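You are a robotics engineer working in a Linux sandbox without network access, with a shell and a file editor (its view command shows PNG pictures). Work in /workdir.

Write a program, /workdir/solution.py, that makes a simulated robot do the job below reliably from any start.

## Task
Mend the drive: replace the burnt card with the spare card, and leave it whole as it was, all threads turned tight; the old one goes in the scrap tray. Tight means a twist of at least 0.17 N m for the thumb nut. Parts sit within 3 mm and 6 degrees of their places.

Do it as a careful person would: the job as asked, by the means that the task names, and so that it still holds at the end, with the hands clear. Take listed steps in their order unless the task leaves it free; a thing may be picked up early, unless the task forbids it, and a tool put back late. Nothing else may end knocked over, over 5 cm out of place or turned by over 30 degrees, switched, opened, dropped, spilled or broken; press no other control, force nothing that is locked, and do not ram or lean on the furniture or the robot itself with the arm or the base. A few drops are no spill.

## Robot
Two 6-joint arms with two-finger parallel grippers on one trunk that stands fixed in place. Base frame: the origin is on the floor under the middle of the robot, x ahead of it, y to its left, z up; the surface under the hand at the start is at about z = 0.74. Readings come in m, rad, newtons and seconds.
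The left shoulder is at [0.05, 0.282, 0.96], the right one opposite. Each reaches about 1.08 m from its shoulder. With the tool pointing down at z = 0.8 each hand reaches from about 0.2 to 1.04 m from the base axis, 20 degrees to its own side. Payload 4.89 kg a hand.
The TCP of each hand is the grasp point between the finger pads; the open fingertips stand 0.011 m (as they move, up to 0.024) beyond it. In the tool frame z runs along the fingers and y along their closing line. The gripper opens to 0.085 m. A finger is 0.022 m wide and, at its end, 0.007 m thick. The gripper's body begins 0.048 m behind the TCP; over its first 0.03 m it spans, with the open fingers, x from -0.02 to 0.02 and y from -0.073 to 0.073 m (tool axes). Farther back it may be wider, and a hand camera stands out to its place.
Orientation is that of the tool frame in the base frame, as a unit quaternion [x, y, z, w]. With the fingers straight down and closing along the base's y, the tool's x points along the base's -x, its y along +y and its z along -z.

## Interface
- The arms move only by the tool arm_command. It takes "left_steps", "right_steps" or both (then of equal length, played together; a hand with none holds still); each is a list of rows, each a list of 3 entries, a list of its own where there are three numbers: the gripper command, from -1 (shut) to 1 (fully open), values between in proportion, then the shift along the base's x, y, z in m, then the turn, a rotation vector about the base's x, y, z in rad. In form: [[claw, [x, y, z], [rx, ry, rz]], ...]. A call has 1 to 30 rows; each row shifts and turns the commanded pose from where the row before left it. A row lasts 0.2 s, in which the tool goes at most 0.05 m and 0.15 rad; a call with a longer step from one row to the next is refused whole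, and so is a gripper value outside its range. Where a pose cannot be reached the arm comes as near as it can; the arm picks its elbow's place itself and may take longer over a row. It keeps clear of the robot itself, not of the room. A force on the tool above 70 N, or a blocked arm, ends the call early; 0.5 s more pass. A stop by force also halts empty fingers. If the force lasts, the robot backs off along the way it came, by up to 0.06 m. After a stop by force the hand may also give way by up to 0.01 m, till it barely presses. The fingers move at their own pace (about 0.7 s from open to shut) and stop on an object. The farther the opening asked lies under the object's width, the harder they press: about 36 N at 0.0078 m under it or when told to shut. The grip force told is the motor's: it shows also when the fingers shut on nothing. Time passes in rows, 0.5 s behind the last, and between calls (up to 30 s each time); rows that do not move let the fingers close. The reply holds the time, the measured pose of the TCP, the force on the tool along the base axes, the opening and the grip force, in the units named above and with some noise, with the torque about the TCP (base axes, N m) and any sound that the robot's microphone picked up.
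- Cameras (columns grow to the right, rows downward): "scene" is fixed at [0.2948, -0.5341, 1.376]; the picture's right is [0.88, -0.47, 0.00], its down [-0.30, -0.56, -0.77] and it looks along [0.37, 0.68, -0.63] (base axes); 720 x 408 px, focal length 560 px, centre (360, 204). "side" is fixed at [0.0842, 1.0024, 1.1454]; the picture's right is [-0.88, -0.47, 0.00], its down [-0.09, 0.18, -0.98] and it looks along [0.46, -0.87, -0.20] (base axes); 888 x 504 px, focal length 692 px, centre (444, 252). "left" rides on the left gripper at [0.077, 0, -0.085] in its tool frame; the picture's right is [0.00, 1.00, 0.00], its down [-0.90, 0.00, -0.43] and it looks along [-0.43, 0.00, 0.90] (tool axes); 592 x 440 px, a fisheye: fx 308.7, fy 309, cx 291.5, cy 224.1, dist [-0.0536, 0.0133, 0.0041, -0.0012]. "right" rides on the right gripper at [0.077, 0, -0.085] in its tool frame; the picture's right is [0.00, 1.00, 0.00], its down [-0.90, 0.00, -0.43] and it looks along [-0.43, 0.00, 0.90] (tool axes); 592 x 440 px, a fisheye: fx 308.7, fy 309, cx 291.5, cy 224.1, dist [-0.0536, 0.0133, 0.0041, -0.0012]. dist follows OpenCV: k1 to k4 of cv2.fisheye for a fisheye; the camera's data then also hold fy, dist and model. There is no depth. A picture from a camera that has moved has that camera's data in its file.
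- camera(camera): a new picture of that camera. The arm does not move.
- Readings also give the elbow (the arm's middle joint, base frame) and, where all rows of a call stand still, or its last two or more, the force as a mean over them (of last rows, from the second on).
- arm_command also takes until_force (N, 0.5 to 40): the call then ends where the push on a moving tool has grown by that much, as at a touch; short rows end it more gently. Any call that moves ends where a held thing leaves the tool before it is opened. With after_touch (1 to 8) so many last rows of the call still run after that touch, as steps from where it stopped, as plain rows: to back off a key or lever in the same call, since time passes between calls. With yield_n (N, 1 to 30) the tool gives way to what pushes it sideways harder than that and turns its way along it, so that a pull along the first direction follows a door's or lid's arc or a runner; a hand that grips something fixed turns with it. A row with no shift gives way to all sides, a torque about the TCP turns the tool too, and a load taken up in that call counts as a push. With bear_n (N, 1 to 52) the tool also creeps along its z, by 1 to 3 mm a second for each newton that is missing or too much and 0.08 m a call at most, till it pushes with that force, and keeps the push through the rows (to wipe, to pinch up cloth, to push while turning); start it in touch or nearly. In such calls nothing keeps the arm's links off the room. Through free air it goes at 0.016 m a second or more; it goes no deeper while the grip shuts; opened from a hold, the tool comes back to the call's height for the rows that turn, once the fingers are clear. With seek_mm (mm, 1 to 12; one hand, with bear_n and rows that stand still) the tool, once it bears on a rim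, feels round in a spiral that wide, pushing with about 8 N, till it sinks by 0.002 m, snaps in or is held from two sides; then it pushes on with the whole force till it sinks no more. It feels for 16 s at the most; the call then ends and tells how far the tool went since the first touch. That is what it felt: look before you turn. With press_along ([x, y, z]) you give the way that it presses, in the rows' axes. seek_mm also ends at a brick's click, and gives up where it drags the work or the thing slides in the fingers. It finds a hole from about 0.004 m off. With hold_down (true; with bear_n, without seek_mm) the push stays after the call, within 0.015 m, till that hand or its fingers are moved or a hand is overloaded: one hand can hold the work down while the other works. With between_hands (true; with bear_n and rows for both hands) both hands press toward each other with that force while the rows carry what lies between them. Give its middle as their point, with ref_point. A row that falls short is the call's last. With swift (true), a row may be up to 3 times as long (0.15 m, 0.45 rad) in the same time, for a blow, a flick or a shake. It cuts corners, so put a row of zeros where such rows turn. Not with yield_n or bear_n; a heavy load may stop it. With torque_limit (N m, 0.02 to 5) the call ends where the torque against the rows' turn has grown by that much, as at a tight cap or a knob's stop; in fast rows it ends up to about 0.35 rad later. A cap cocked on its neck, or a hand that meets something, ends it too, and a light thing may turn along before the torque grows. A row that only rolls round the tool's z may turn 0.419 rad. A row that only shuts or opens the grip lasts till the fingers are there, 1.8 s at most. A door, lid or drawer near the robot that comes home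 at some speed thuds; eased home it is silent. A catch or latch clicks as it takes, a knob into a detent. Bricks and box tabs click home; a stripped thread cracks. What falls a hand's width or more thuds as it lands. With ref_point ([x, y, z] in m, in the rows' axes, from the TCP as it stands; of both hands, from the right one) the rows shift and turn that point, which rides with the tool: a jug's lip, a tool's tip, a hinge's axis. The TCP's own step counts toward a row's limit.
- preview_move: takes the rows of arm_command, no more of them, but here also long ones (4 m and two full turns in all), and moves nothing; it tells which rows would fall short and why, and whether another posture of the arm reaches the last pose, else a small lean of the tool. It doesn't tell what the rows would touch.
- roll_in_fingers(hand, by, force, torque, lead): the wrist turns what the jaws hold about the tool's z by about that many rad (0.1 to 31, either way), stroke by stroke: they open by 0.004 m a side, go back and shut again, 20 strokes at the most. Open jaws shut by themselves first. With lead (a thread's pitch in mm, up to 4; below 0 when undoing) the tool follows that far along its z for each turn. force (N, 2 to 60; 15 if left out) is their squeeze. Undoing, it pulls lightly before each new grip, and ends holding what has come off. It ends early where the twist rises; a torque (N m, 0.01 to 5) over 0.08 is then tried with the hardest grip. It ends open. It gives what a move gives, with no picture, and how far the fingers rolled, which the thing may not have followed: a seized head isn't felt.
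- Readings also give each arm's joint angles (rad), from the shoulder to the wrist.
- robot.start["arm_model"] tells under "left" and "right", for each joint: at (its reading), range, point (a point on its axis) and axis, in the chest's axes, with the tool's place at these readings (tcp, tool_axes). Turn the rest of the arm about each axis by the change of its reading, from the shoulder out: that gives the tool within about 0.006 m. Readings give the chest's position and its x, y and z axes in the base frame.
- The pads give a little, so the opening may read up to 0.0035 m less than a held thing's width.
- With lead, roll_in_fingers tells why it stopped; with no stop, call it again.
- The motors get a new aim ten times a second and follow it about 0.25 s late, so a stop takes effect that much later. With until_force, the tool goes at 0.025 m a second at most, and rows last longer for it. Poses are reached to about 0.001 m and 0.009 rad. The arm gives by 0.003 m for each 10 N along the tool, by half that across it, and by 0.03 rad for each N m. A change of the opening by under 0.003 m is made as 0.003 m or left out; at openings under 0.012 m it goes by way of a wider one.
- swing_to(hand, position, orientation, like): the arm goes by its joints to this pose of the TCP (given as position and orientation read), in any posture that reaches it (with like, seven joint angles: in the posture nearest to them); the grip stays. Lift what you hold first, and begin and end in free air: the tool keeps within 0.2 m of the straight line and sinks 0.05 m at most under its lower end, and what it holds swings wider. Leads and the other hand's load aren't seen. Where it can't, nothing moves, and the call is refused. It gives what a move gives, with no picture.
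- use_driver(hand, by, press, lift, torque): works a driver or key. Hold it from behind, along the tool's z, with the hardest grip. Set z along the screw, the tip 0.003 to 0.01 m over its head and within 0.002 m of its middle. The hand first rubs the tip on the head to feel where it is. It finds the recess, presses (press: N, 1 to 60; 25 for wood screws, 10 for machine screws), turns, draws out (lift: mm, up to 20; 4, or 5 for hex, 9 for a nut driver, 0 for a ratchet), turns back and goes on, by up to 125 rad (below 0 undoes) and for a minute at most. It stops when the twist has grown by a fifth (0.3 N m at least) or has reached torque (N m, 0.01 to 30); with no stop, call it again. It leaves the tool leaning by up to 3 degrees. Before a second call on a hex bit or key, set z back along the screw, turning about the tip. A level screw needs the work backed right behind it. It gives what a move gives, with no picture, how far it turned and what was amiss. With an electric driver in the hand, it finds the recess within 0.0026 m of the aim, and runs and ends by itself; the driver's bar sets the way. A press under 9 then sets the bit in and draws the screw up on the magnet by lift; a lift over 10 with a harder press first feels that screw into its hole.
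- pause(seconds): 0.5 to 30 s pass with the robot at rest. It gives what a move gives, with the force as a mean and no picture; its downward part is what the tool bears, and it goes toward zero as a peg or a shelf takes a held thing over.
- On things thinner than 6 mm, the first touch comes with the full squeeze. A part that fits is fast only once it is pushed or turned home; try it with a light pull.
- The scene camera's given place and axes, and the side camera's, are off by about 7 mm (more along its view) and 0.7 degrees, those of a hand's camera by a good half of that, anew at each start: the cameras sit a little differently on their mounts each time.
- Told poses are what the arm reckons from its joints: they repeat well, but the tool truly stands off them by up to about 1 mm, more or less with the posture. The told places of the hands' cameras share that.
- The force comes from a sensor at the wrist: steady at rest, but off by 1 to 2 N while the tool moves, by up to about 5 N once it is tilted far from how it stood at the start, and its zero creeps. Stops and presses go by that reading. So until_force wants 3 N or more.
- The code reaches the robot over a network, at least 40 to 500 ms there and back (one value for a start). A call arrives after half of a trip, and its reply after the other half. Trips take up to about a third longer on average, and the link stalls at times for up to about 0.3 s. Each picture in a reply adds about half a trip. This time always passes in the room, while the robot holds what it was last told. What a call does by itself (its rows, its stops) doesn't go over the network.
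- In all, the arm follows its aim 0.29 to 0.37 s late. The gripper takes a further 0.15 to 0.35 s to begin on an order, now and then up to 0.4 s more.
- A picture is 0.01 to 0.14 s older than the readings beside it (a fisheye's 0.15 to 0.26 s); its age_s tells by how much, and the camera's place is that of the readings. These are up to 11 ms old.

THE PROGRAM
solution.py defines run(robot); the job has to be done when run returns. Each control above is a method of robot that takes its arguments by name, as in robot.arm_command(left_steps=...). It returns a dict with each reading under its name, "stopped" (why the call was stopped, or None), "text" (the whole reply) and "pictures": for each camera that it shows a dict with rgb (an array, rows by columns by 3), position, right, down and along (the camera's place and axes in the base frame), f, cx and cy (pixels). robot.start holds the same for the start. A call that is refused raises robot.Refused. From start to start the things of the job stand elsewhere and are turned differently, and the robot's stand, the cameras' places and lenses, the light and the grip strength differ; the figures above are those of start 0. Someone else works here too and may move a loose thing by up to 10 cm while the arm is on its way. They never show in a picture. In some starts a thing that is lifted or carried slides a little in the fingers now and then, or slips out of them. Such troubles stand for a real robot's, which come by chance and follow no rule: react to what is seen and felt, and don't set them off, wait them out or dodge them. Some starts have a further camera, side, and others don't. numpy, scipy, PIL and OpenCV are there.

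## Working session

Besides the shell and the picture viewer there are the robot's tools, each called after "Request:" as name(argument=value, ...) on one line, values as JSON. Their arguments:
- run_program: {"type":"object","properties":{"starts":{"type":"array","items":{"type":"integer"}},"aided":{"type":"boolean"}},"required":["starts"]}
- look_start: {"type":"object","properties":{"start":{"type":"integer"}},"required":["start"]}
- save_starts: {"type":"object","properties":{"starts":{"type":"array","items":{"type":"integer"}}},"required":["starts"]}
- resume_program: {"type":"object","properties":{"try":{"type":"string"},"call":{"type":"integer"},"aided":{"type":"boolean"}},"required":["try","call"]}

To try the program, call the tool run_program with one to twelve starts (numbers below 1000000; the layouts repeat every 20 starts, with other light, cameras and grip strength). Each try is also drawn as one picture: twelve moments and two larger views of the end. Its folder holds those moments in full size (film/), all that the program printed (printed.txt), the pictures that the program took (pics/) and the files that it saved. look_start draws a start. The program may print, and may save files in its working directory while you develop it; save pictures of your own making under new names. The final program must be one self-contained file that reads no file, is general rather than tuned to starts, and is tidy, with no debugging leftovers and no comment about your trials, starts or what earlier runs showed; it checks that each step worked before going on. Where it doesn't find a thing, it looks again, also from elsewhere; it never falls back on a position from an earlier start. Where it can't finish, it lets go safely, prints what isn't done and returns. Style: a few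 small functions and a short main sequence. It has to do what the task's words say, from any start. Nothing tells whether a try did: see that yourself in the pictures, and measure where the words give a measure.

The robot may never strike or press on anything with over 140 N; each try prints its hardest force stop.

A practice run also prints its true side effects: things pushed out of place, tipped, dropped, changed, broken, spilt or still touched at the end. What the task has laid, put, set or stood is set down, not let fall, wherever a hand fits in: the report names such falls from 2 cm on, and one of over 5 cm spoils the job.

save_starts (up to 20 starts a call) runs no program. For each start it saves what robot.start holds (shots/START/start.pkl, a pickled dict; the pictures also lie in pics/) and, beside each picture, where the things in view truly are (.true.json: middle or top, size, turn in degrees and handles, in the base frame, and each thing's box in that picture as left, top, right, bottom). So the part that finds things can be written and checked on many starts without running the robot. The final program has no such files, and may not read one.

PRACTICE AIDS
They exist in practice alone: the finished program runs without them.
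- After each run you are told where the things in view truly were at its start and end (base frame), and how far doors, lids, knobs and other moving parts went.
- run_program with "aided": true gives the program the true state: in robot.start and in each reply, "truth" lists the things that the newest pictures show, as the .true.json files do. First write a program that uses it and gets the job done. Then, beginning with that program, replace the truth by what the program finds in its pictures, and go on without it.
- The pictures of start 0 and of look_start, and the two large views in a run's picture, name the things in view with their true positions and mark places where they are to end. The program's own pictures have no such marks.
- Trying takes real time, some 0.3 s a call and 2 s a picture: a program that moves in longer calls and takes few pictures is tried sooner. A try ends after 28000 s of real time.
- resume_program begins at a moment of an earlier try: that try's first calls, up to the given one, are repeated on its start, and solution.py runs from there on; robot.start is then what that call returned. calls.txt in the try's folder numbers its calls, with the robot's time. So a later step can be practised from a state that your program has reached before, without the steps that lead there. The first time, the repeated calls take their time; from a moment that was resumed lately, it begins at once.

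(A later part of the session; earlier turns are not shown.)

View /workdir/m.png

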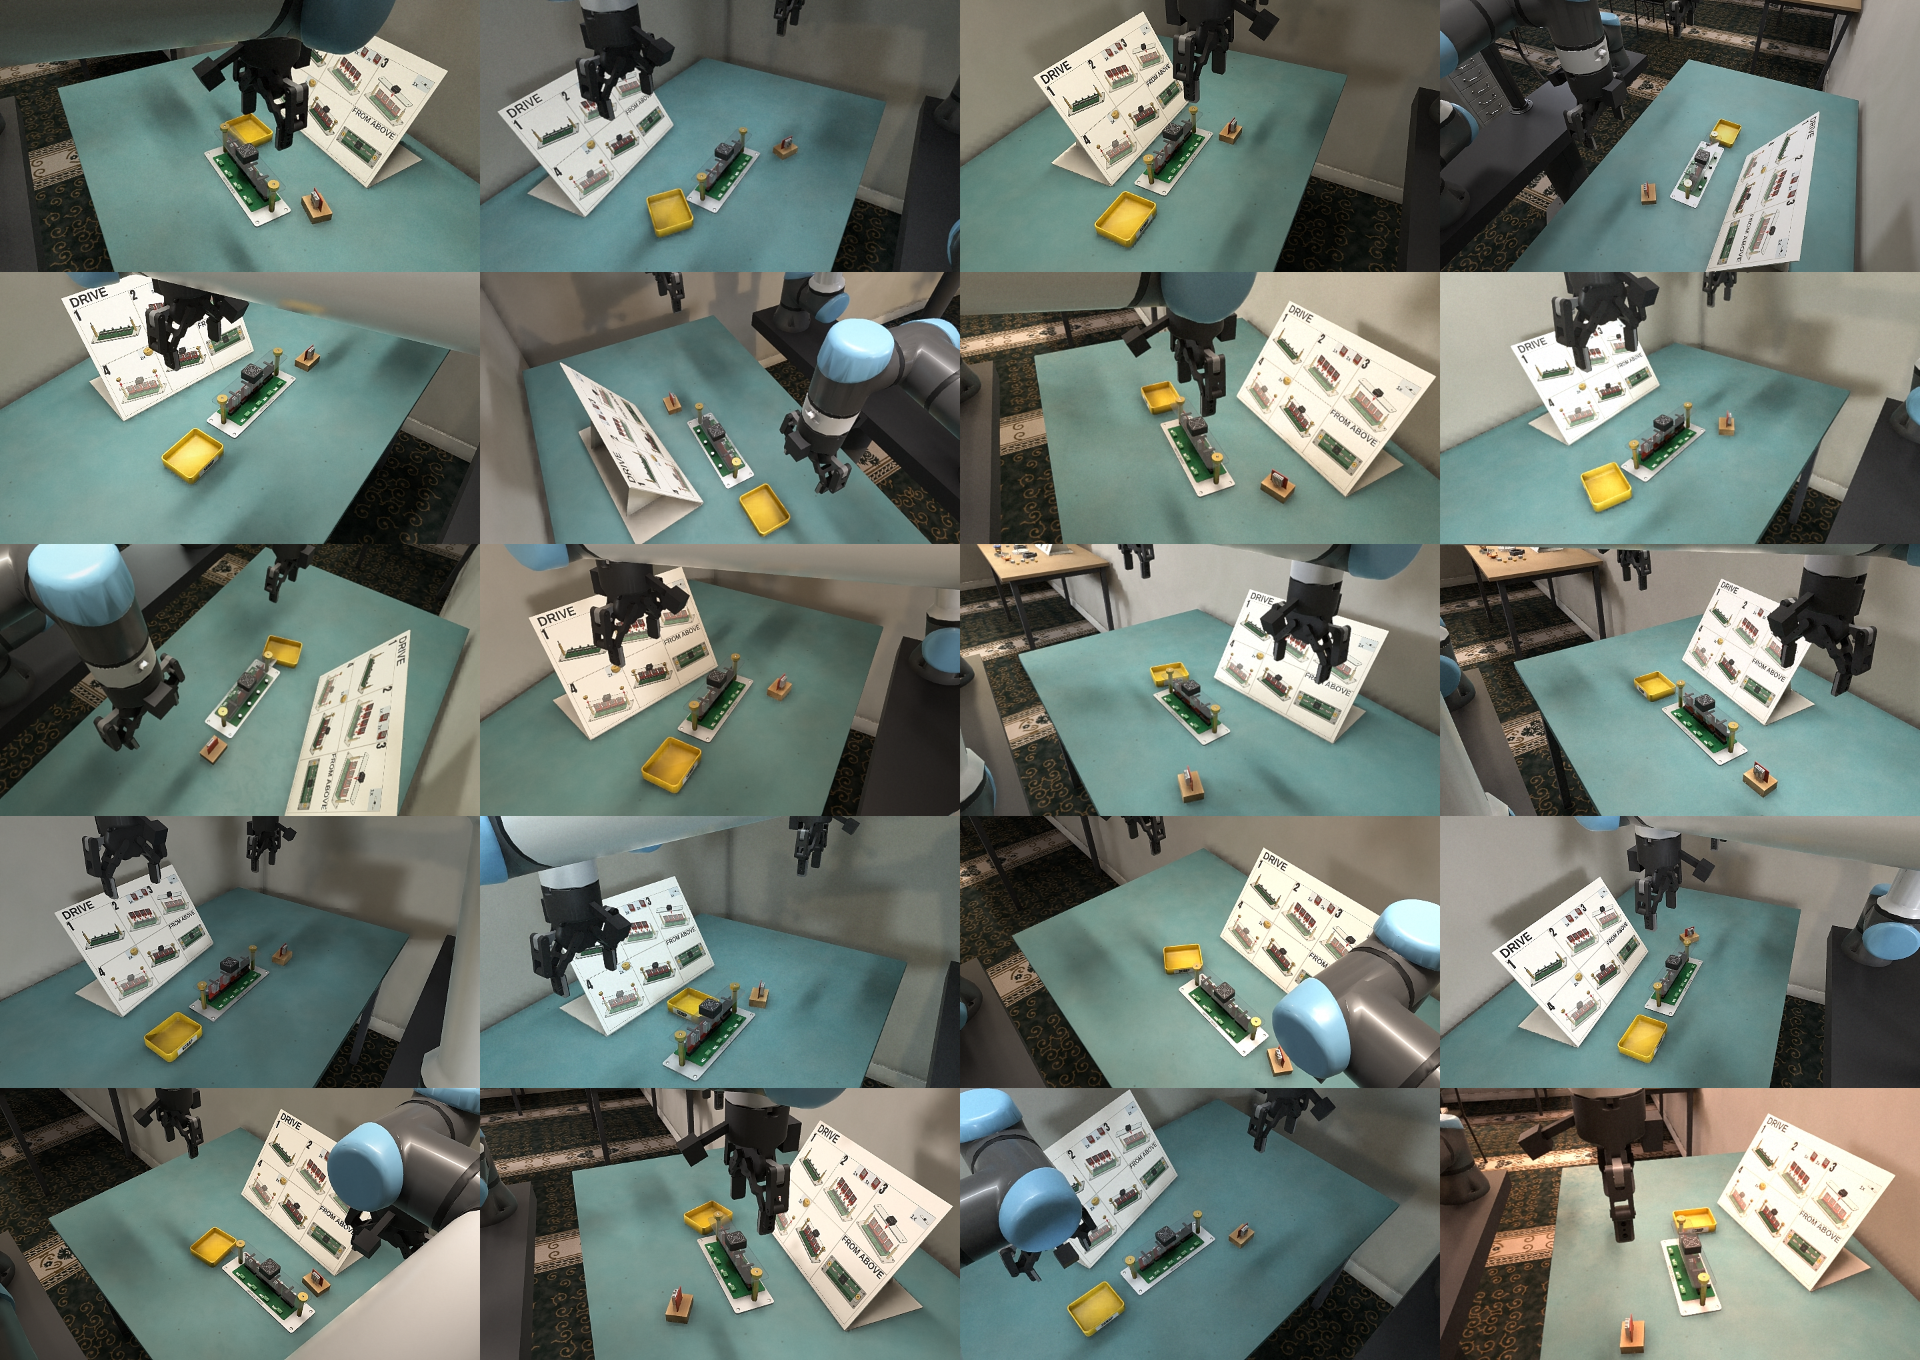

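```bash
cd /workdir; cat > summ.py <<'E'
import json,glob,pickle,numpy as np,sys
for s in (map(int,sys.argv[1:]) if len(sys.argv)>1 else range(20)):
    d=pickle.load(open(f'shots/{s}/start.pkl','rb'))
    T={}
    for f in glob.glob(f'shots/{s}/pics/*.true.json'):
        for t in json.load(open(f))['things']:
            if 'centre' in t: T[t['name']]=t
    g=lambda n:(f"{T[n]['centre'][0]:.3f},{T[n]['centre'][1]:+.3f},{T[n]['yaw']:.0f}" if n in T else None)
    print(s,len(d['pictures']),'cov',g('fan cover'),T['fan cover']['centre'][2],'burnt',g('burnt card'),'hold',g('card holder'),'tray',g('scrap tray'),'leaf',g('leaflet'),'L',np.round(d['left_position'],2),'R',np.round(d['right_position'],2), d['pictures']['right']['f'],d['pictures']['right']['rgb'].shape)
E
python3 summ.py
```

```text
0 4 cov 0.609,+0.000,-90 0.82 burnt 0.604,-0.069,-90 hold 0.694,-0.155,-103 tray 0.695,+0.143,94 leaf 0.925,+0.055,-88 L [0.68 0.24 1.03] R [ 0.53 -0.19  1.06] 308.7 (440, 592, 3)
1 4 cov 0.609,+0.100,-90 0.82 burnt 0.604,+0.031,-90 hold 0.497,-0.076,-115 tray 0.651,+0.291,-38 leaf 0.942,+0.201,-84 L [0.65 0.35 1.1 ] R [ 0.55 -0.11  1.1 ] 308.7 (440, 592, 3)
2 4 cov 0.709,+0.000,-90 0.82 burnt 0.704,-0.069,-90 hold 0.610,-0.144,-91 tray 0.694,+0.230,-90 leaf 0.888,-0.046,-89 L [0.53 0.17 1.11] R [ 0.59 -0.2   1.09] 308.7 (440, 592, 3)
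3 4 cov 0.659,+0.050,-90 0.82 burnt 0.654,-0.019,-90 hold 0.546,-0.103,-59 tray 0.677,+0.248,88 leaf None L [0.5  0.26 1.12] R [ 0.53 -0.19  1.1 ] 308.7 (440, 592, 3)
4 4 cov 0.659,+0.000,-90 0.82 burnt 0.654,-0.069,-90 hold 0.621,-0.207,-91 tray 0.644,+0.230,-90 leaf 0.905,+0.029,-101 L [0.6  0.23 1.06] R [ 0.6  -0.28  1.07] 308.7 (440, 592, 3)
5 4 cov 0.609,-0.050,-90 0.82 burnt 0.604,-0.119,-90 hold 0.659,-0.268,-94 tray 0.594,+0.180,-90 leaf 0.840,-0.111,-83 L [0.57 0.23 1.02] R [ 0.62 -0.28  1.12] 308.7 (440, 592, 3)
6 4 cov 0.609,+0.000,-90 0.82 burnt 0.604,-0.069,-90 hold 0.725,-0.180,-66 tray 0.594,+0.230,-90 leaf None L [0.58 0.25 1.11] R [ 0.53 -0.18  1.07] 308.7 (440, 592, 3)
7 4 cov 0.609,+0.000,-90 0.82 burnt 0.604,-0.069,-90 hold 0.515,-0.176,-59 tray 0.617,+0.203,159 leaf None L [0.51 0.22 1.12] R [ 0.64 -0.31  1.07] 308.7 (440, 592, 3)
8 4 cov 0.609,-0.050,-90 0.82 burnt 0.604,-0.119,-90 hold 0.630,-0.234,-92 tray 0.614,+0.145,-164 leaf 0.901,-0.043,-75 L [0.6  0.12 1.02] R [ 0.62 -0.34  1.09] 308.7 (440, 592, 3)
9 4 cov 0.559,-0.050,-90 0.82 burnt 0.554,-0.119,-90 hold 0.428,-0.174,-98 tray 0.544,+0.180,-90 leaf 0.784,-0.022,-107 L [0.57 0.2  1.07] R [ 0.69 -0.36  1.02] 308.7 (440, 592, 3)
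10 4 cov 0.609,-0.050,-90 0.82 burnt 0.604,-0.119,-90 hold 0.458,-0.273,-111 tray 0.650,+0.138,-15 leaf 0.893,-0.141,-82 L [0.55 0.1  1.12] R [ 0.63 -0.37  1.04] 308.7 (440, 592, 3)
11 4 cov 0.609,+0.000,-90 0.82 burnt 0.604,-0.069,-90 hold 0.598,-0.222,-85 tray 0.594,+0.230,-90 leaf 0.853,+0.125,-92 L [0.58 0.29 1.07] R [ 0.55 -0.32  1.09] 308.7 (440, 592, 3)
12 4 cov 0.609,+0.050,-90 0.82 burnt 0.604,-0.019,-90 hold 0.567,-0.169,-85 tray 0.594,+0.280,-90 leaf 0.879,+0.115,-82 L [0.63 0.28 1.12] R [ 0.67 -0.2   1.03] 308.7 (440, 592, 3)
13 4 cov 0.609,+0.050,-90 0.82 burnt 0.604,-0.019,-90 hold 0.581,-0.144,-72 tray 0.706,-0.016,177 leaf None L [0.66 0.31 1.02] R [ 0.51 -0.23  1.1 ] 308.7 (440, 592, 3)
14 4 cov 0.609,+0.000,-90 0.82 burnt 0.604,-0.069,-90 hold 0.612,-0.195,-121 tray 0.631,+0.204,-32 leaf None L [0.6  0.29 1.12] R [ 0.54 -0.32  1.04] 308.7 (440, 592, 3)
15 4 cov 0.609,-0.100,-90 0.82 burnt 0.604,-0.169,-90 hold 0.649,-0.336,-127 tray 0.594,+0.130,-90 leaf 0.842,+0.007,-87 L [0.56 0.07 1.1 ] R [ 0.56 -0.33  1.12] 308.7 (440, 592, 3)
16 4 cov 0.609,-0.050,-90 0.82 burnt 0.604,-0.119,-90 hold 0.708,-0.128,-97 tray 0.584,+0.148,-170 leaf 0.881,+0.059,-95 L [0.56 0.21 1.08] R [ 0.59 -0.3   1.11] 308.7 (440, 592, 3)
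17 4 cov 0.609,+0.050,-90 0.82 burnt 0.604,-0.019,-90 hold 0.453,-0.032,-120 tray 0.614,+0.252,-158 leaf 0.845,+0.010,-92 L [0.65 0.32 1.06] R [ 0.54 -0.17  1.06] 308.7 (440, 592, 3)
18 4 cov 0.659,+0.000,-90 0.82 burnt 0.654,-0.069,-90 hold 0.563,-0.189,-86 tray 0.644,+0.230,-90 leaf 0.912,+0.009,-73 L [0.61 0.25 1.03] R [ 0.52 -0.2   1.11] 308.7 (440, 592, 3)
19 4 cov 0.659,+0.000,-90 0.82 burnt 0.654,-0.069,-90 hold 0.502,-0.169,-99 tray 0.714,+0.189,-1 leaf None L [0.53 0.19 1.04] R [ 0.51 -0.24  1.09] 308.7 (440, 592, 3)
```

```bash
cd /workdir; python3 -c "
import cv2,numpy as np
a=cv2.imread('shots/17/pics/000_scene.png')
b=cv2.imread('shots/2/pics/000_scene.png')
cv2.imwrite('m.png',np.hstack([cv2.resize(a[30:380,440:720],None,fx=3,fy=3,interpolation=cv2.INTER_CUBIC),cv2.resize(b[0:350,100:440],None,fx=3,fy=3,interpolation=cv2.INTER_CUBIC)]))
"
```

```text
(no output)
```

View /workdir/m.png

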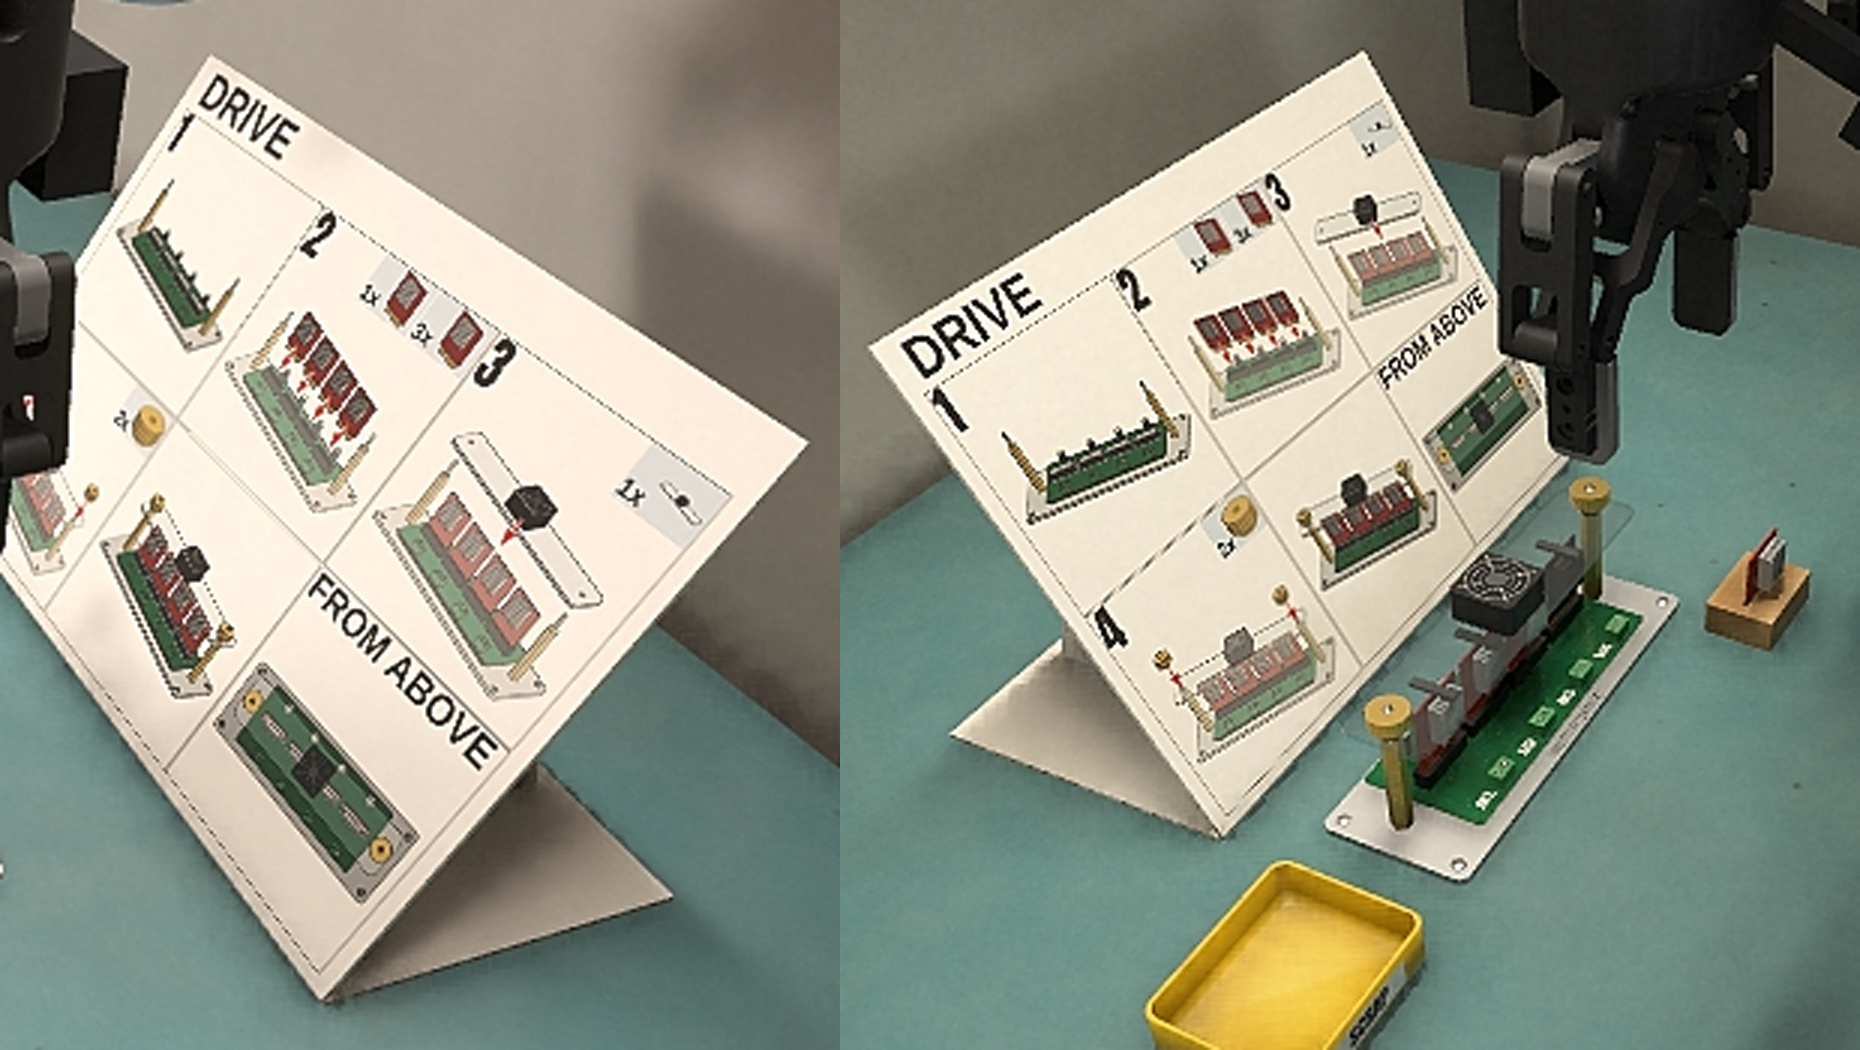

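```bash
cd /workdir; cat > lib0.py <<'E'
import numpy as np, cv2, json, pickle
from scipy.spatial.transform import Rotation as Rot
DOWN = Rot.from_quat([0,1,0,0])
def ori(yaw=0.0, pitch=0.0):
    return Rot.from_euler('z', yaw, degrees=True)*Rot.from_euler('y', pitch, degrees=True)*DOWN
class Arm:
    def __init__(s, robot, hand):
        s.r=robot; s.h=hand; s.last=robot.start
        s.p=np.array(s.last[hand+'_position']); s.R=Rot.from_quat(s.last[hand+'_orientation']); s.claw=1.0
    def rows(s, rows, **k):
        s.last=s.r.arm_command(**{s.h+'_steps':rows}, **k)
        s.p=np.array(s.last[s.h+'_position']); s.R=Rot.from_quat(s.last[s.h+'_orientation'])
        return s.last
    def go(s, p=None, R=None, claw=None, step=0.04, **k):
        if claw is not None: s.claw=claw
        d=np.zeros(3) if p is None else np.array(p)-s.p
        w=np.zeros(3) if R is None else (R*s.R.inv()).as_rotvec()
        n=max(1,int(np.ceil(max(np.linalg.norm(d)/step, np.linalg.norm(w)/0.14))))
        row=[s.claw,(d/n).tolist(),(w/n).tolist()]
        while n>0:
            m=min(n,30); r=s.rows([row]*m, **k); n-=m
            if r['stopped']: print('STOP',r['stopped']); break
        return r
    def look(s,name,cam=None):
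        cam=cam or s.h
        r=s.r.camera(camera=cam); pic=r['pictures'][cam]
        pickle.dump(pic,open(name+'.pkl','wb'))
        cv2.imwrite(name+'.png',pic['rgb'][...,::-1])
        return pic
    def say(s,t=''):
        r=s.last;h=s.h
        print(t,'t',r['time'],'p',r[h+'_position'],'q',r[h+'_orientation'],'F',r[h+'_wrist_force'],'T',r[h+'_wrist_torque'],'gap',r[h+'_finger_gap'],'gf',r[h+'_grasp_force'],'stop',r['stopped'])
def find(r,name):
    return [t for t in r['truth'] if t['name']==name and 'centre' in t]
E
cat lib0.py > solution.py; cat >> solution.py <<'E'
def run(robot):
    print(robot.start.keys()); print(robot.start['truth'])
    a=Arm(robot,'right'); b=Arm(robot,'left')
    b.go([0.5,0.4,1.1])
    r=a.go([0.609,0,0.95],ori()); print(r['text']); print(r.keys(), r['pictures'].keys()); a.look('v_top')
    a.go([0.609,-0.11,0.87]); a.look('v_nut')
    a.go([0.66,-0.11,0.86]); a.look('v_nut2')
    a.go([0.609,-0.0,0.87]); a.look('v_fan')
    a.go([0.68,-0.0,0.87]); a.look('v_fan2')
    a.go([0.55,-0.06,0.88]); a.go([0.55,-0.06,0.82],ori(0,-30)); a.look('v_front')
    a.go([0.55,-0.06,0.88],ori()); a.go([0.694,-0.155,0.88]); a.go([0.694,-0.155,0.83],ori(-13)); a.look('v_spare')
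    a.go([0.694,-0.155,0.88]); a.go([0.694,-0.155,0.88],ori(-103)); a.go([0.694,-0.155,0.83]);a.look('v_spare2')
    a.go([0.694,-0.155,0.88]); a.go([0.694,-0.155,0.88],ori(77)); a.go([0.694,-0.155,0.83]);a.look('v_spare3')
    a.go([0.694,-0.155,0.9]); a.go([0.609,-0.11,0.9],ori(90)); a.go([0.609,-0.11,0.86]);a.look('v_end')
    a.go([0.609,-0.11,0.95])
E
```

```text
(no output)
```

Request:
run_program(starts=[0], aided=true)

```text
start 0: the program ran to its end; ended at 37 s after 31 calls; force stops 0; side effects: none; picture: runs/002_start0/film.png
truly, at the start (base frame, m): fan cover middle [0.609, 0.0, 0.82], turned -90.0 degrees; red card middle [0.604, 0.069, 0.78], turned -90.0 degrees; red card middle [0.604, 0.023, 0.78], turned -90.0 degrees; red card middle [0.604, -0.023, 0.78], turned -90.0 degrees; spare card middle [0.689, -0.154, 0.77], turned -103.0 degrees; thumb nut middle [0.609, 0.11, 0.82], turned -90.0 degrees; thumb nut middle [0.609, -0.11, 0.82], turned -90.0 degrees; burnt card middle [0.604, -0.069, 0.78], turned -90.0 degrees; scrap tray top [0.695, 0.143, 0.744], turned 94.0 degrees; scrap tray middle [0.695, 0.143, 0.754], turned 94.0 degrees; card holder middle [0.694, -0.155, 0.751], turned -103.0 degrees; leaflet middle [0.925, 0.055, 0.873], turned -88.0 degrees
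truly, at the end (base frame, m): fan cover middle [0.609, 0.0, 0.82], turned -90.0 degrees; red card middle [0.604, 0.069, 0.78], turned -90.0 degrees; red card middle [0.604, 0.023, 0.78], turned -90.0 degrees; red card middle [0.604, -0.023, 0.78], turned -90.0 degrees; spare card middle [0.689, -0.154, 0.77], turned -103.0 degrees; thumb nut middle [0.609, 0.11, 0.82], turned -90.0 degrees; thumb nut middle [0.609, -0.11, 0.82], turned -90.0 degrees; burnt card middle [0.604, -0.069, 0.78], turned -90.0 degrees; scrap tray top [0.695, 0.143, 0.744], turned 94.0 degrees; card holder middle [0.694, -0.155, 0.751], turned -103.0 degrees; scrap tray middle [0.695, 0.143, 0.754], turned 94.0 degrees; leaflet middle [0.925, 0.055, 0.873], turned -88.0 degrees
6]}, {'name': 'red card', 'centre': [0.604, -0.023, 0.78], 'size': [0.04, 0.012, 0.052], 'yaw': -90.0, 'tilt': 0, 'foot_top_z': [0.755, 0.806]}, {'name': 'spare card', 'centre': [0.689, -0.154, 0.77], 'size': [0.04, 0.012, 0.052], 'yaw': -103.0, 'tilt': 1, 'foot_top_z': [0.744, 0.795]}, {'name': 'thumb nut', 'centre': [0.609, 0.11, 0.82], 'size': [0.024, 0.024, 0.013], 'yaw': -90.0, 'tilt': 0, 'foot_top_z': [0.813, 0.826]}, {'name': 'thumb nut', 'centre': [0.609, -0.11, 0.82], 'size': [0.024, 0.024, 0.013], 'yaw': -90.0, 'tilt': 0, 'foot_top_z': [0.813, 0.826]}, {'name': 'burnt card', 'centre': [0.604, -0.069, 0.78], 'size': [0.04, 0.012, 0.052], 'yaw': -90.0, 'tilt': 0, 'foot_top_z': [0.755, 0.806]}, {'name': 'scrap tray', 'top': [0.695, 0.143, 0.744], 'size': [0.104, 0.084], 'yaw': 94.0}, {'name': 'scrap tray', 'centre': [0.695, 0.143, 0.754], 'size': [0.11, 0.09, 0.028], 'yaw': 94.0, 'tilt': 0, 'foot_top_z': [0.74, 0.768]}, {'name': 'card holder', 'centre': [0.694, -0.155, 0.751], 'size': [0.06, 0.044, 0.022], 'yaw':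 -103.0, 'tilt': 0, 'foot_top_z': [0.74, 0.762]}, {'name': 'leaflet', 'centre': [0.925, 0.055, 0.873], 'size': [0.42, 0.193, 0.265], 'yaw': -88.0, 'tilt': 0, 'foot_top_z': [0.74, 1.005]}]
time: 4.1
left_position: [0.4993, 0.3993, 1.1003]
left_orientation: [0.0, 1.0, 0.0, 0.0]
left_wrist_force: [-0.4, -0.2, 0.0]
left_wrist_torque: [0.04, -0.07, -0.01]
left_finger_gap: 0.0852
left_grasp_force: 0.0
left_joint angles: [-0.264, -0.168, 0.0, 1.833, 1.665, 1.571, -0.264]
left_elbow: [-0.0069, 0.395, 1.379]
right_position: [0.6084, 0.0005, 0.9499]
right_orientation: [0.0, 1.0, -0.002, -0.001]
right_wrist_force: [-0.3, 0.0, 0.5]
right_wrist_torque: [0.02, -0.05, 0.01]
right_finger_gap: 0.0852
right_grasp_force: 0.0
right_joint angles: [0.459, 0.52, 0.0, 1.407, 1.923, 1.573, 0.459]
right_elbow: [0.2461, -0.3199, 1.3291]
right joints allow a turn about the tool's z of: [2.443, -3.491]
chest position: [-0.0001, -0.0, 0.96]
chest axes: [[1.0, 0.0001, 0.0], [-0.0001, 1.0, 0.0], [0.0, 0.0, 1.0]]
dict_keys(['stopped', 'text', 'time', 'left_position', 'left_orientation', 'left_wrist_force', 'left_wrist_torque', 'left_finger_gap', 'left_grasp_force', 'left_joint angles', 'left_elbow', 'right_position', 'right_orientation', 'right_wrist_force', 'right_wrist_torque', 'right_finger_gap', 'right_grasp_force', 'right_joint angles', 'right_elbow', "right joints allow a turn about the tool's z of", 'chest position', 'chest axes', 'truth', 'pictures']) dict_keys([])
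```

```bash
cd /workdir; ls runs/002_start0 runs/002_start0/*/; cat runs/002_start0/calls.txt | head -40; cat > mont.py <<'E'
import cv2,sys,numpy as np
# mont.py cols scale [crop x0,y0,x1,y1] files...
cols=int(sys.argv[1]); sc=float(sys.argv[2]); fs=sys.argv[3:]; crop=None
if ',' in fs[0]: crop=list(map(int,fs[0].split(','))); fs=fs[1:]
ims=[]
for f in fs:
    i=cv2.imread(f)
    if crop: i=i[crop[1]:crop[3],crop[0]:crop[2]]
    i=cv2.resize(i,None,fx=sc,fy=sc,interpolation=cv2.INTER_CUBIC if sc>1 else cv2.INTER_AREA)
    cv2.putText(i,'/'.join(f.split('/')[-3:])[-40:],(4,14),0,0.45,(0,0,255),1)
    ims.append(i)
H=max(i.shape[0] for i in ims);W=max(i.shape[1] for i in ims)
ims=[cv2.copyMakeBorder(i,0,H-i.shape[0],0,W-i.shape[1],0) for i in ims]
while len(ims)%cols: ims.append(np.zeros_like(ims[0]))
cv2.imwrite('/workdir/m.png',np.vstack([np.hstack(ims[i:i+cols]) for i in range(0,len(ims),cols)]))
E
cd runs/002_start0; python3 ../../mont.py 3 1.1 v_top.png v_nut.png v_nut2.png v_fan.png v_fan2.png v_front.png v_spare.png v_spare2.png v_spare3.png
```

```text
runs/002_start0:
calls.txt
film
film.png
pics
printed.txt
solution.py
v_end.pkl
v_end.png
v_fan.pkl
v_fan.png
v_fan2.pkl
v_fan2.png
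v_front.pkl
v_front.png
v_nut.pkl
v_nut.png
v_nut2.pkl
v_nut2.png
v_spare.pkl
v_spare.png
v_spare2.pkl
v_spare2.png
v_spare3.pkl
v_spare3.png
v_top.pkl
v_top.png

runs/002_start0/film/:
00_0s.png
01_6s.png
02_6s.png
03_12s.png
04_17s.png
05_17s.png
06_23s.png
07_23s.png
08_30s.png
09_35s.png
10_35s.png
11_37s.png

runs/002_start0/pics/:
000_left.json
000_left.png
000_right.json
000_right.png
000_scene.json
000_scene.png
000_side.json
000_side.png
003_right.json
003_right.png
006_right.json
006_right.png
008_right.json
008_right.png
010_right.json
010_right.png
012_right.json
012_right.png
016_right.json
016_right.png
021_right.json
021_right.png
026_right.json
026_right.png
031_right.json
031_right.png
036_right.json
036_right.png
1 2.1 s arm_command
2 4.1 s arm_command
3 4.2 s camera
4 5.8 s arm_command
5 5.9 s camera
6 7.1 s arm_command
7 7.2 s camera
8 8.9 s arm_command
9 9.0 s camera
10 10.2 s arm_command
11 10.3 s camera
12 11.9 s arm_command
13 13.5 s arm_command
14 13.6 s camera
15 15.2 s arm_command
16 17.0 s arm_command
17 18.1 s arm_command
18 18.2 s camera
19 19.5 s arm_command
20 22.6 s arm_command
21 23.8 s arm_command
22 23.9 s camera
23 25.1 s arm_command
24 30.4 s arm_command
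25 31.6 s arm_command
26 31.7 s camera
27 32.9 s arm_command
28 34.3 s arm_command
29 35.5 s arm_command
30 35.6 s camera
31 37.0 s arm_command
```

View /workdir/m.png

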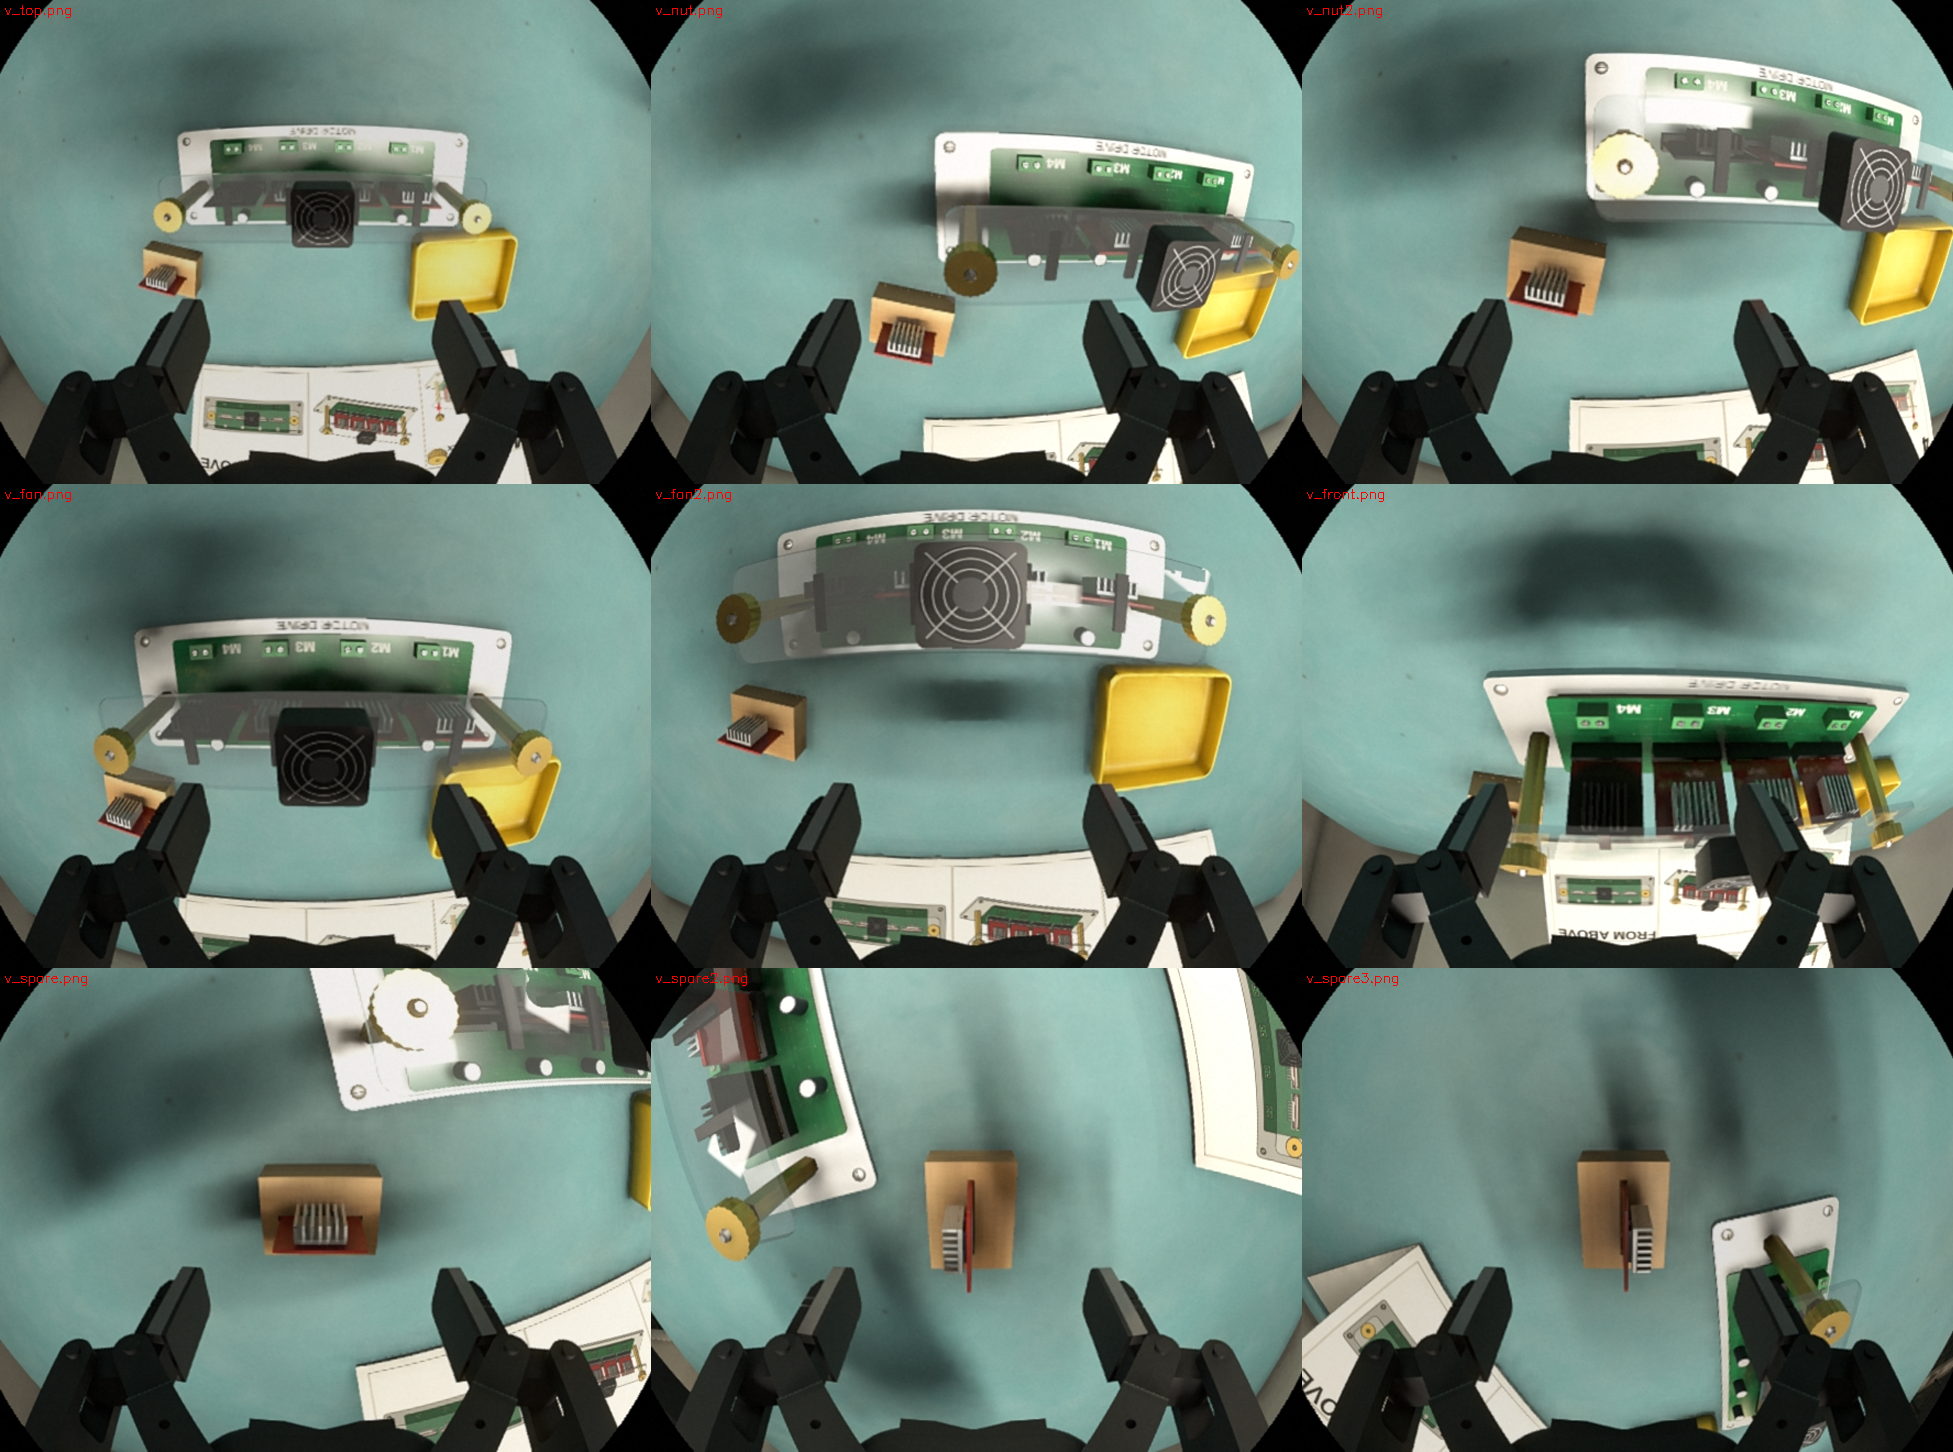

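```bash
cd /workdir/runs/002_start0; python3 -c "
import cv2,numpy as np
def c(f,x0,y0,x1,y1,s=4,g=0.6):
    i=cv2.imread(f)[y0:y1,x0:x1]; i=(255*(i/255.)**g).astype(np.uint8)
    return cv2.resize(i,None,fx=s,fy=s,interpolation=cv2.INTER_CUBIC)
cv2.imwrite('/workdir/m.png',np.vstack([c('v_front.png',150,170,450,370),np.hstack([c('v_spare2.png',0,80,150,280),c('v_spare2.png',220,130,370,330)])]))
"
```

```text
(no output)
```

View /workdir/m.png

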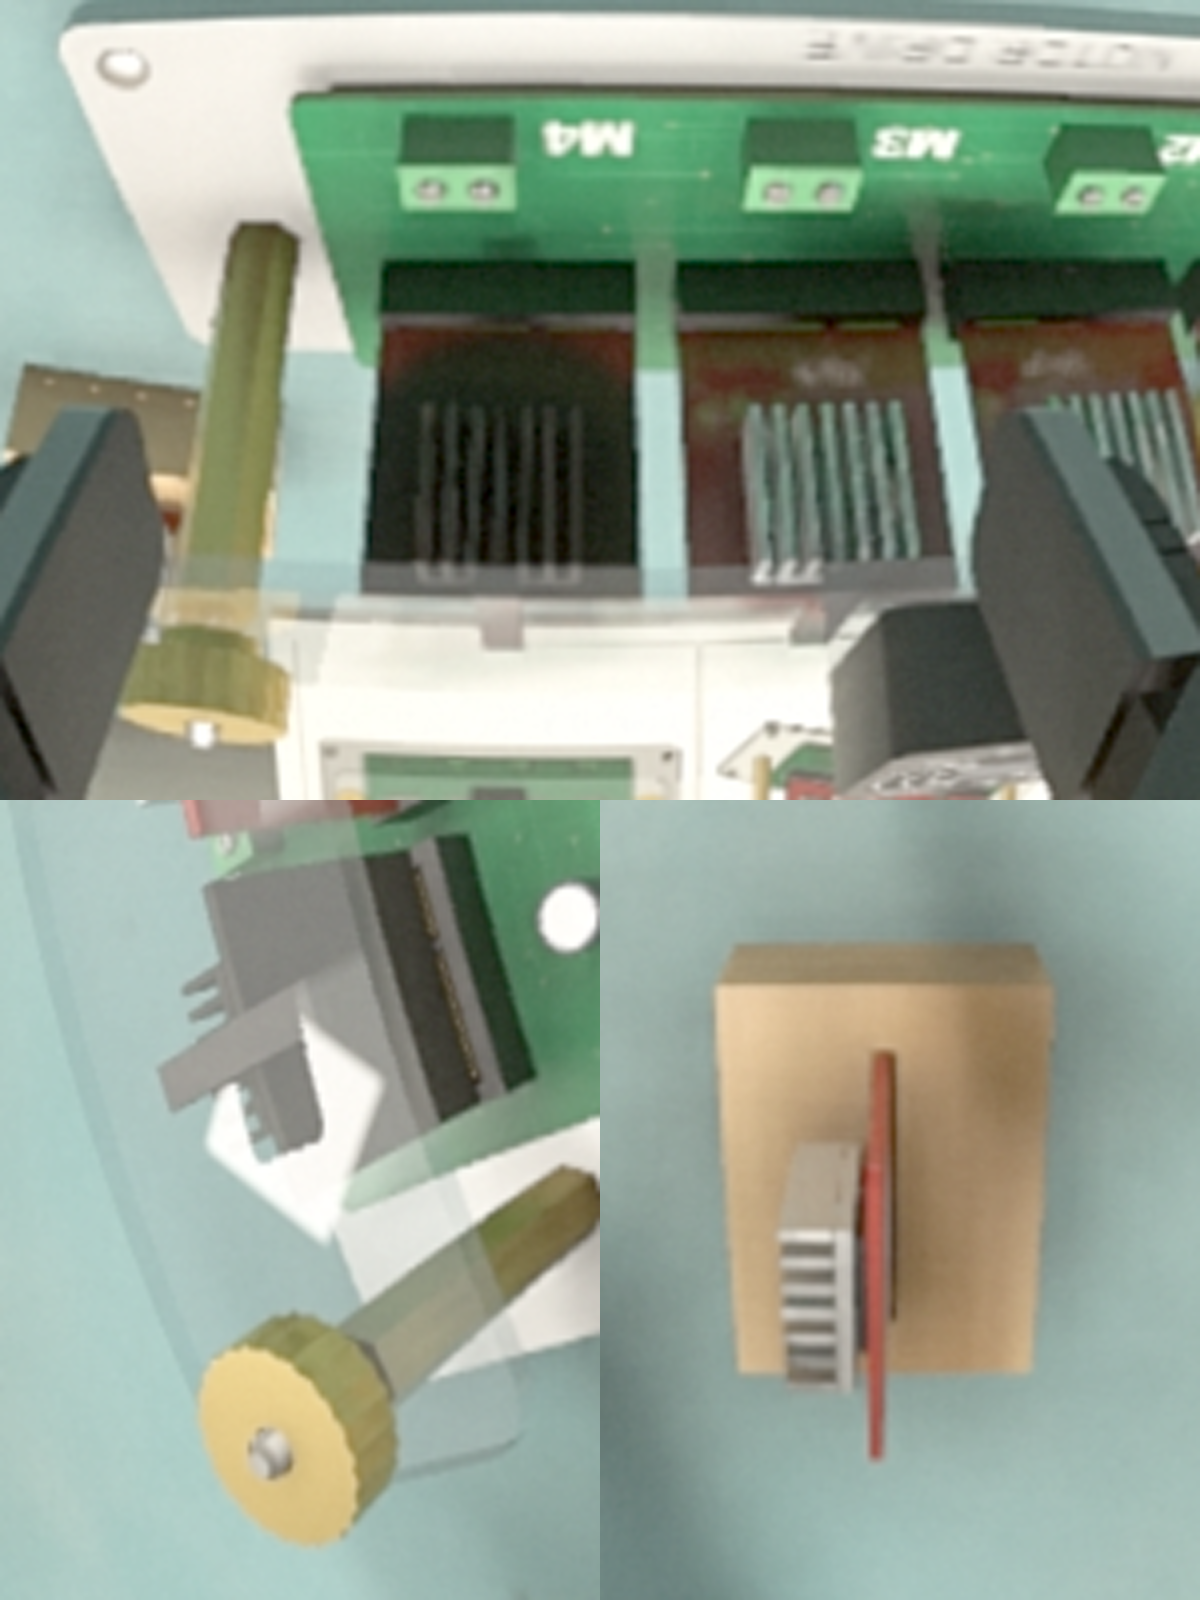

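```bash
cd /workdir; cat lib0.py > solution.py; cat >> solution.py <<'E'
def run(robot):
    a=Arm(robot,'right'); b=Arm(robot,'left')
    b.go([0.5,0.4,1.1])
    a.go([0.5,-0.11,0.80],ori())
    for g in (0.085,0.06,0.04,0.03,0.024,0.012,0.0):
        a.go([0.5,-0.11,0.772],claw=g/0.0425-1); a.rows([[a.claw,[0,0,0],[0,0,0]]]*3); a.say('pre')
        a.go([0.5,-0.11,0.74],step=0.002,until_force=4); a.say(f'touch {g}')
        a.last=robot.pause(seconds=0.5); a.say('rest')
        if g in (0.024,0.0): a.look(f'touch{g}')
    a.go([0.5,-0.11,0.9],claw=0.05)
    a.go([0.609,-0.11,0.9]); a.go([0.609,-0.11,0.839]); a.say('at nut'); a.look('n0')
    a.rows([[-1,[0,0,0],[0,0,0]]]); a.say('shut'); a.look('n1')
    r=robot.roll_in_fingers(hand='right',by=-12,force=40,lead=-0.8); print(r['text']); print([k for k in r]); a.last=r; a.look('n2'); print(a.last.get('truth'))
    r=robot.roll_in_fingers(hand='right',by=-31,force=15,lead=-0.8); print(r['text']); a.last=r; a.look('n3'); print(find(r,'thumb nut'))
    r=robot.roll_in_fingers(hand='right',by=-31,force=15,lead=-0.8); print(r['text']); a.last=r; a.look('n4'); print(find(r,'thumb nut'))
E
```

```text
(no output)
```

Request:
run_program(starts=[0], aided=true)

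```text
start 0: the program ran to its end; ended at 246 s after 44 calls; force stops 0; side effects: drive nut is still touched; picture: runs/003_start0/film.png
truly, at the start (base frame, m): fan cover middle [0.609, 0.0, 0.82], turned -90.0 degrees; red card middle [0.604, 0.069, 0.78], turned -90.0 degrees; red card middle [0.604, 0.023, 0.78], turned -90.0 degrees; red card middle [0.604, -0.023, 0.78], turned -90.0 degrees; spare card middle [0.689, -0.154, 0.77], turned -103.0 degrees; thumb nut middle [0.609, 0.11, 0.82], turned -90.0 degrees; thumb nut middle [0.609, -0.11, 0.82], turned -90.0 degrees; burnt card middle [0.604, -0.069, 0.78], turned -90.0 degrees; scrap tray top [0.695, 0.143, 0.744], turned 94.0 degrees; scrap tray middle [0.695, 0.143, 0.754], turned 94.0 degrees; card holder middle [0.694, -0.155, 0.751], turned -103.0 degrees; leaflet middle [0.925, 0.055, 0.873], turned -88.0 degrees
truly, at the end (base frame, m): fan cover middle [0.609, 0.0, 0.82], turned -90.0 degrees; red card middle [0.604, 0.069, 0.78], turned -90.0 degrees; red card middle [0.604, 0.023, 0.78], turned -90.0 degrees; red card middle [0.604, -0.023, 0.78], turned -90.0 degrees; spare card middle [0.689, -0.154, 0.77], turned -103.0 degrees; thumb nut middle [0.609, 0.11, 0.82], turned -90.0 degrees; thumb nut middle [0.609, -0.11, 0.83], turned 77.0 degrees; burnt card middle [0.604, -0.069, 0.78], turned -90.0 degrees; scrap tray top [0.695, 0.143, 0.744], turned 94.0 degrees; card holder middle [0.694, -0.155, 0.751], turned -103.0 degrees; scrap tray middle [0.695, 0.143, 0.754], turned 94.0 degrees; leaflet middle [0.925, 0.055, 0.873], turned -88.0 degrees
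ray', 'centre': [0.695, 0.143, 0.754], 'size': [0.11, 0.09, 0.028], 'yaw': 94.0, 'tilt': 0, 'foot_top_z': [0.74, 0.768]}, {'name': 'leaflet', 'centre': [0.925, 0.055, 0.873], 'size': [0.42, 0.193, 0.265], 'yaw': -88.0, 'tilt': 0, 'foot_top_z': [0.74, 1.005]}]
time: 184.8
left_position: [0.4995, 0.3995, 1.0999]
left_orientation: [0.0, 1.0, 0.0, 0.0]
left_wrist_force: [0.4, -0.7, -0.1]
left_mean force: [0.33, -0.6, -0.1]
left_wrist_torque: [0.1, 0.04, -0.01]
left_finger_gap: 0.0852
left_grasp_force: 0.2
left_joint angles: [-0.264, -0.168, 0.0, 1.833, 1.665, 1.571, -0.264]
left_elbow: [-0.0069, 0.395, 1.379]
right_position: [0.6088, -0.11, 0.8467]
right_orientation: [0.993, -0.115, -0.003, -0.005]
right_wrist_force: [-0.2, -0.1, 0.0]
right_mean force: [-0.01, -0.23, 0.08]
right_wrist_torque: [0.02, -0.03, 0.0]
right_finger_gap: 0.036
right_grasp_force: 0.1
right_joint angles: [0.295, 0.51, 0.0, 1.728, 2.236, 1.559, -2.616]
right_elbow: [0.256, -0.353, 1.331]
chest position: [-0.0001, -0.0, 0.96]
chest axes: [[1.0, 0.0, 0.0], [0.0, 1.0, 0.0], [0.0, 0.0, 1.0]]
fingers rolled: -16.057
strokes: 6
[{'name': 'thumb nut', 'centre': [0.609, 0.11, 0.82], 'size': [0.024, 0.024, 0.013], 'yaw': -90.0, 'tilt': 0, 'foot_top_z': [0.813, 0.826]}, {'name': 'thumb nut', 'centre': [0.609, -0.11, 0.823], 'size': [0.024, 0.024, 0.013], 'yaw': 77.0, 'tilt': 0, 'foot_top_z': [0.817, 0.83]}]
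time: 245.7
left_position: [0.4995, 0.3995, 1.0999]
left_orientation: [0.0, 1.0, 0.0, 0.0]
left_wrist_force: [0.7, -0.5, 0.1]
left_wrist_torque: [0.08, 0.09, 0.0]
left_finger_gap: 0.0852
left_grasp_force: 0.0
left_joint angles: [-0.264, -0.168, 0.0, 1.833, 1.665, 1.571, -0.264]
left_elbow: [-0.0069, 0.395, 1.379]
right_position: [0.6092, -0.1103, 0.8532]
right_orientation: [0.994, -0.111, -0.005, -0.003]
right_wrist_force: [-0.9, -0.2, -0.8]
right_wrist_torque: [0.05, -0.11, 0.0]
right_finger_gap: 0.024
right_grasp_force: 35.5
right_joint angles: [0.295, 0.503, 0.0, 1.717, 2.213, 1.56, -2.621]
right_elbow: [0.2539, -0.3539, 1.3331]
chest position: [-0.0001, -0.0, 0.96]
chest axes: [[1.0, 0.0, 0.0], [0.0, 1.0, 0.0], [0.0, 0.0, 1.0]]
fingers rolled: -12.566
strokes: 5
stopped: it has come off its thread and is still held
[{'name': 'thumb nut', 'centre': [0.609, 0.11, 0.82], 'size': [0.024, 0.024, 0.013], 'yaw': -90.0, 'tilt': 0, 'foot_top_z': [0.813, 0.826]}, {'name': 'thumb nut', 'centre': [0.609, -0.11, 0.83], 'size': [0.024, 0.024, 0.013], 'yaw': 77.0, 'tilt': 1, 'foot_top_z': [0.823, 0.836]}]
```

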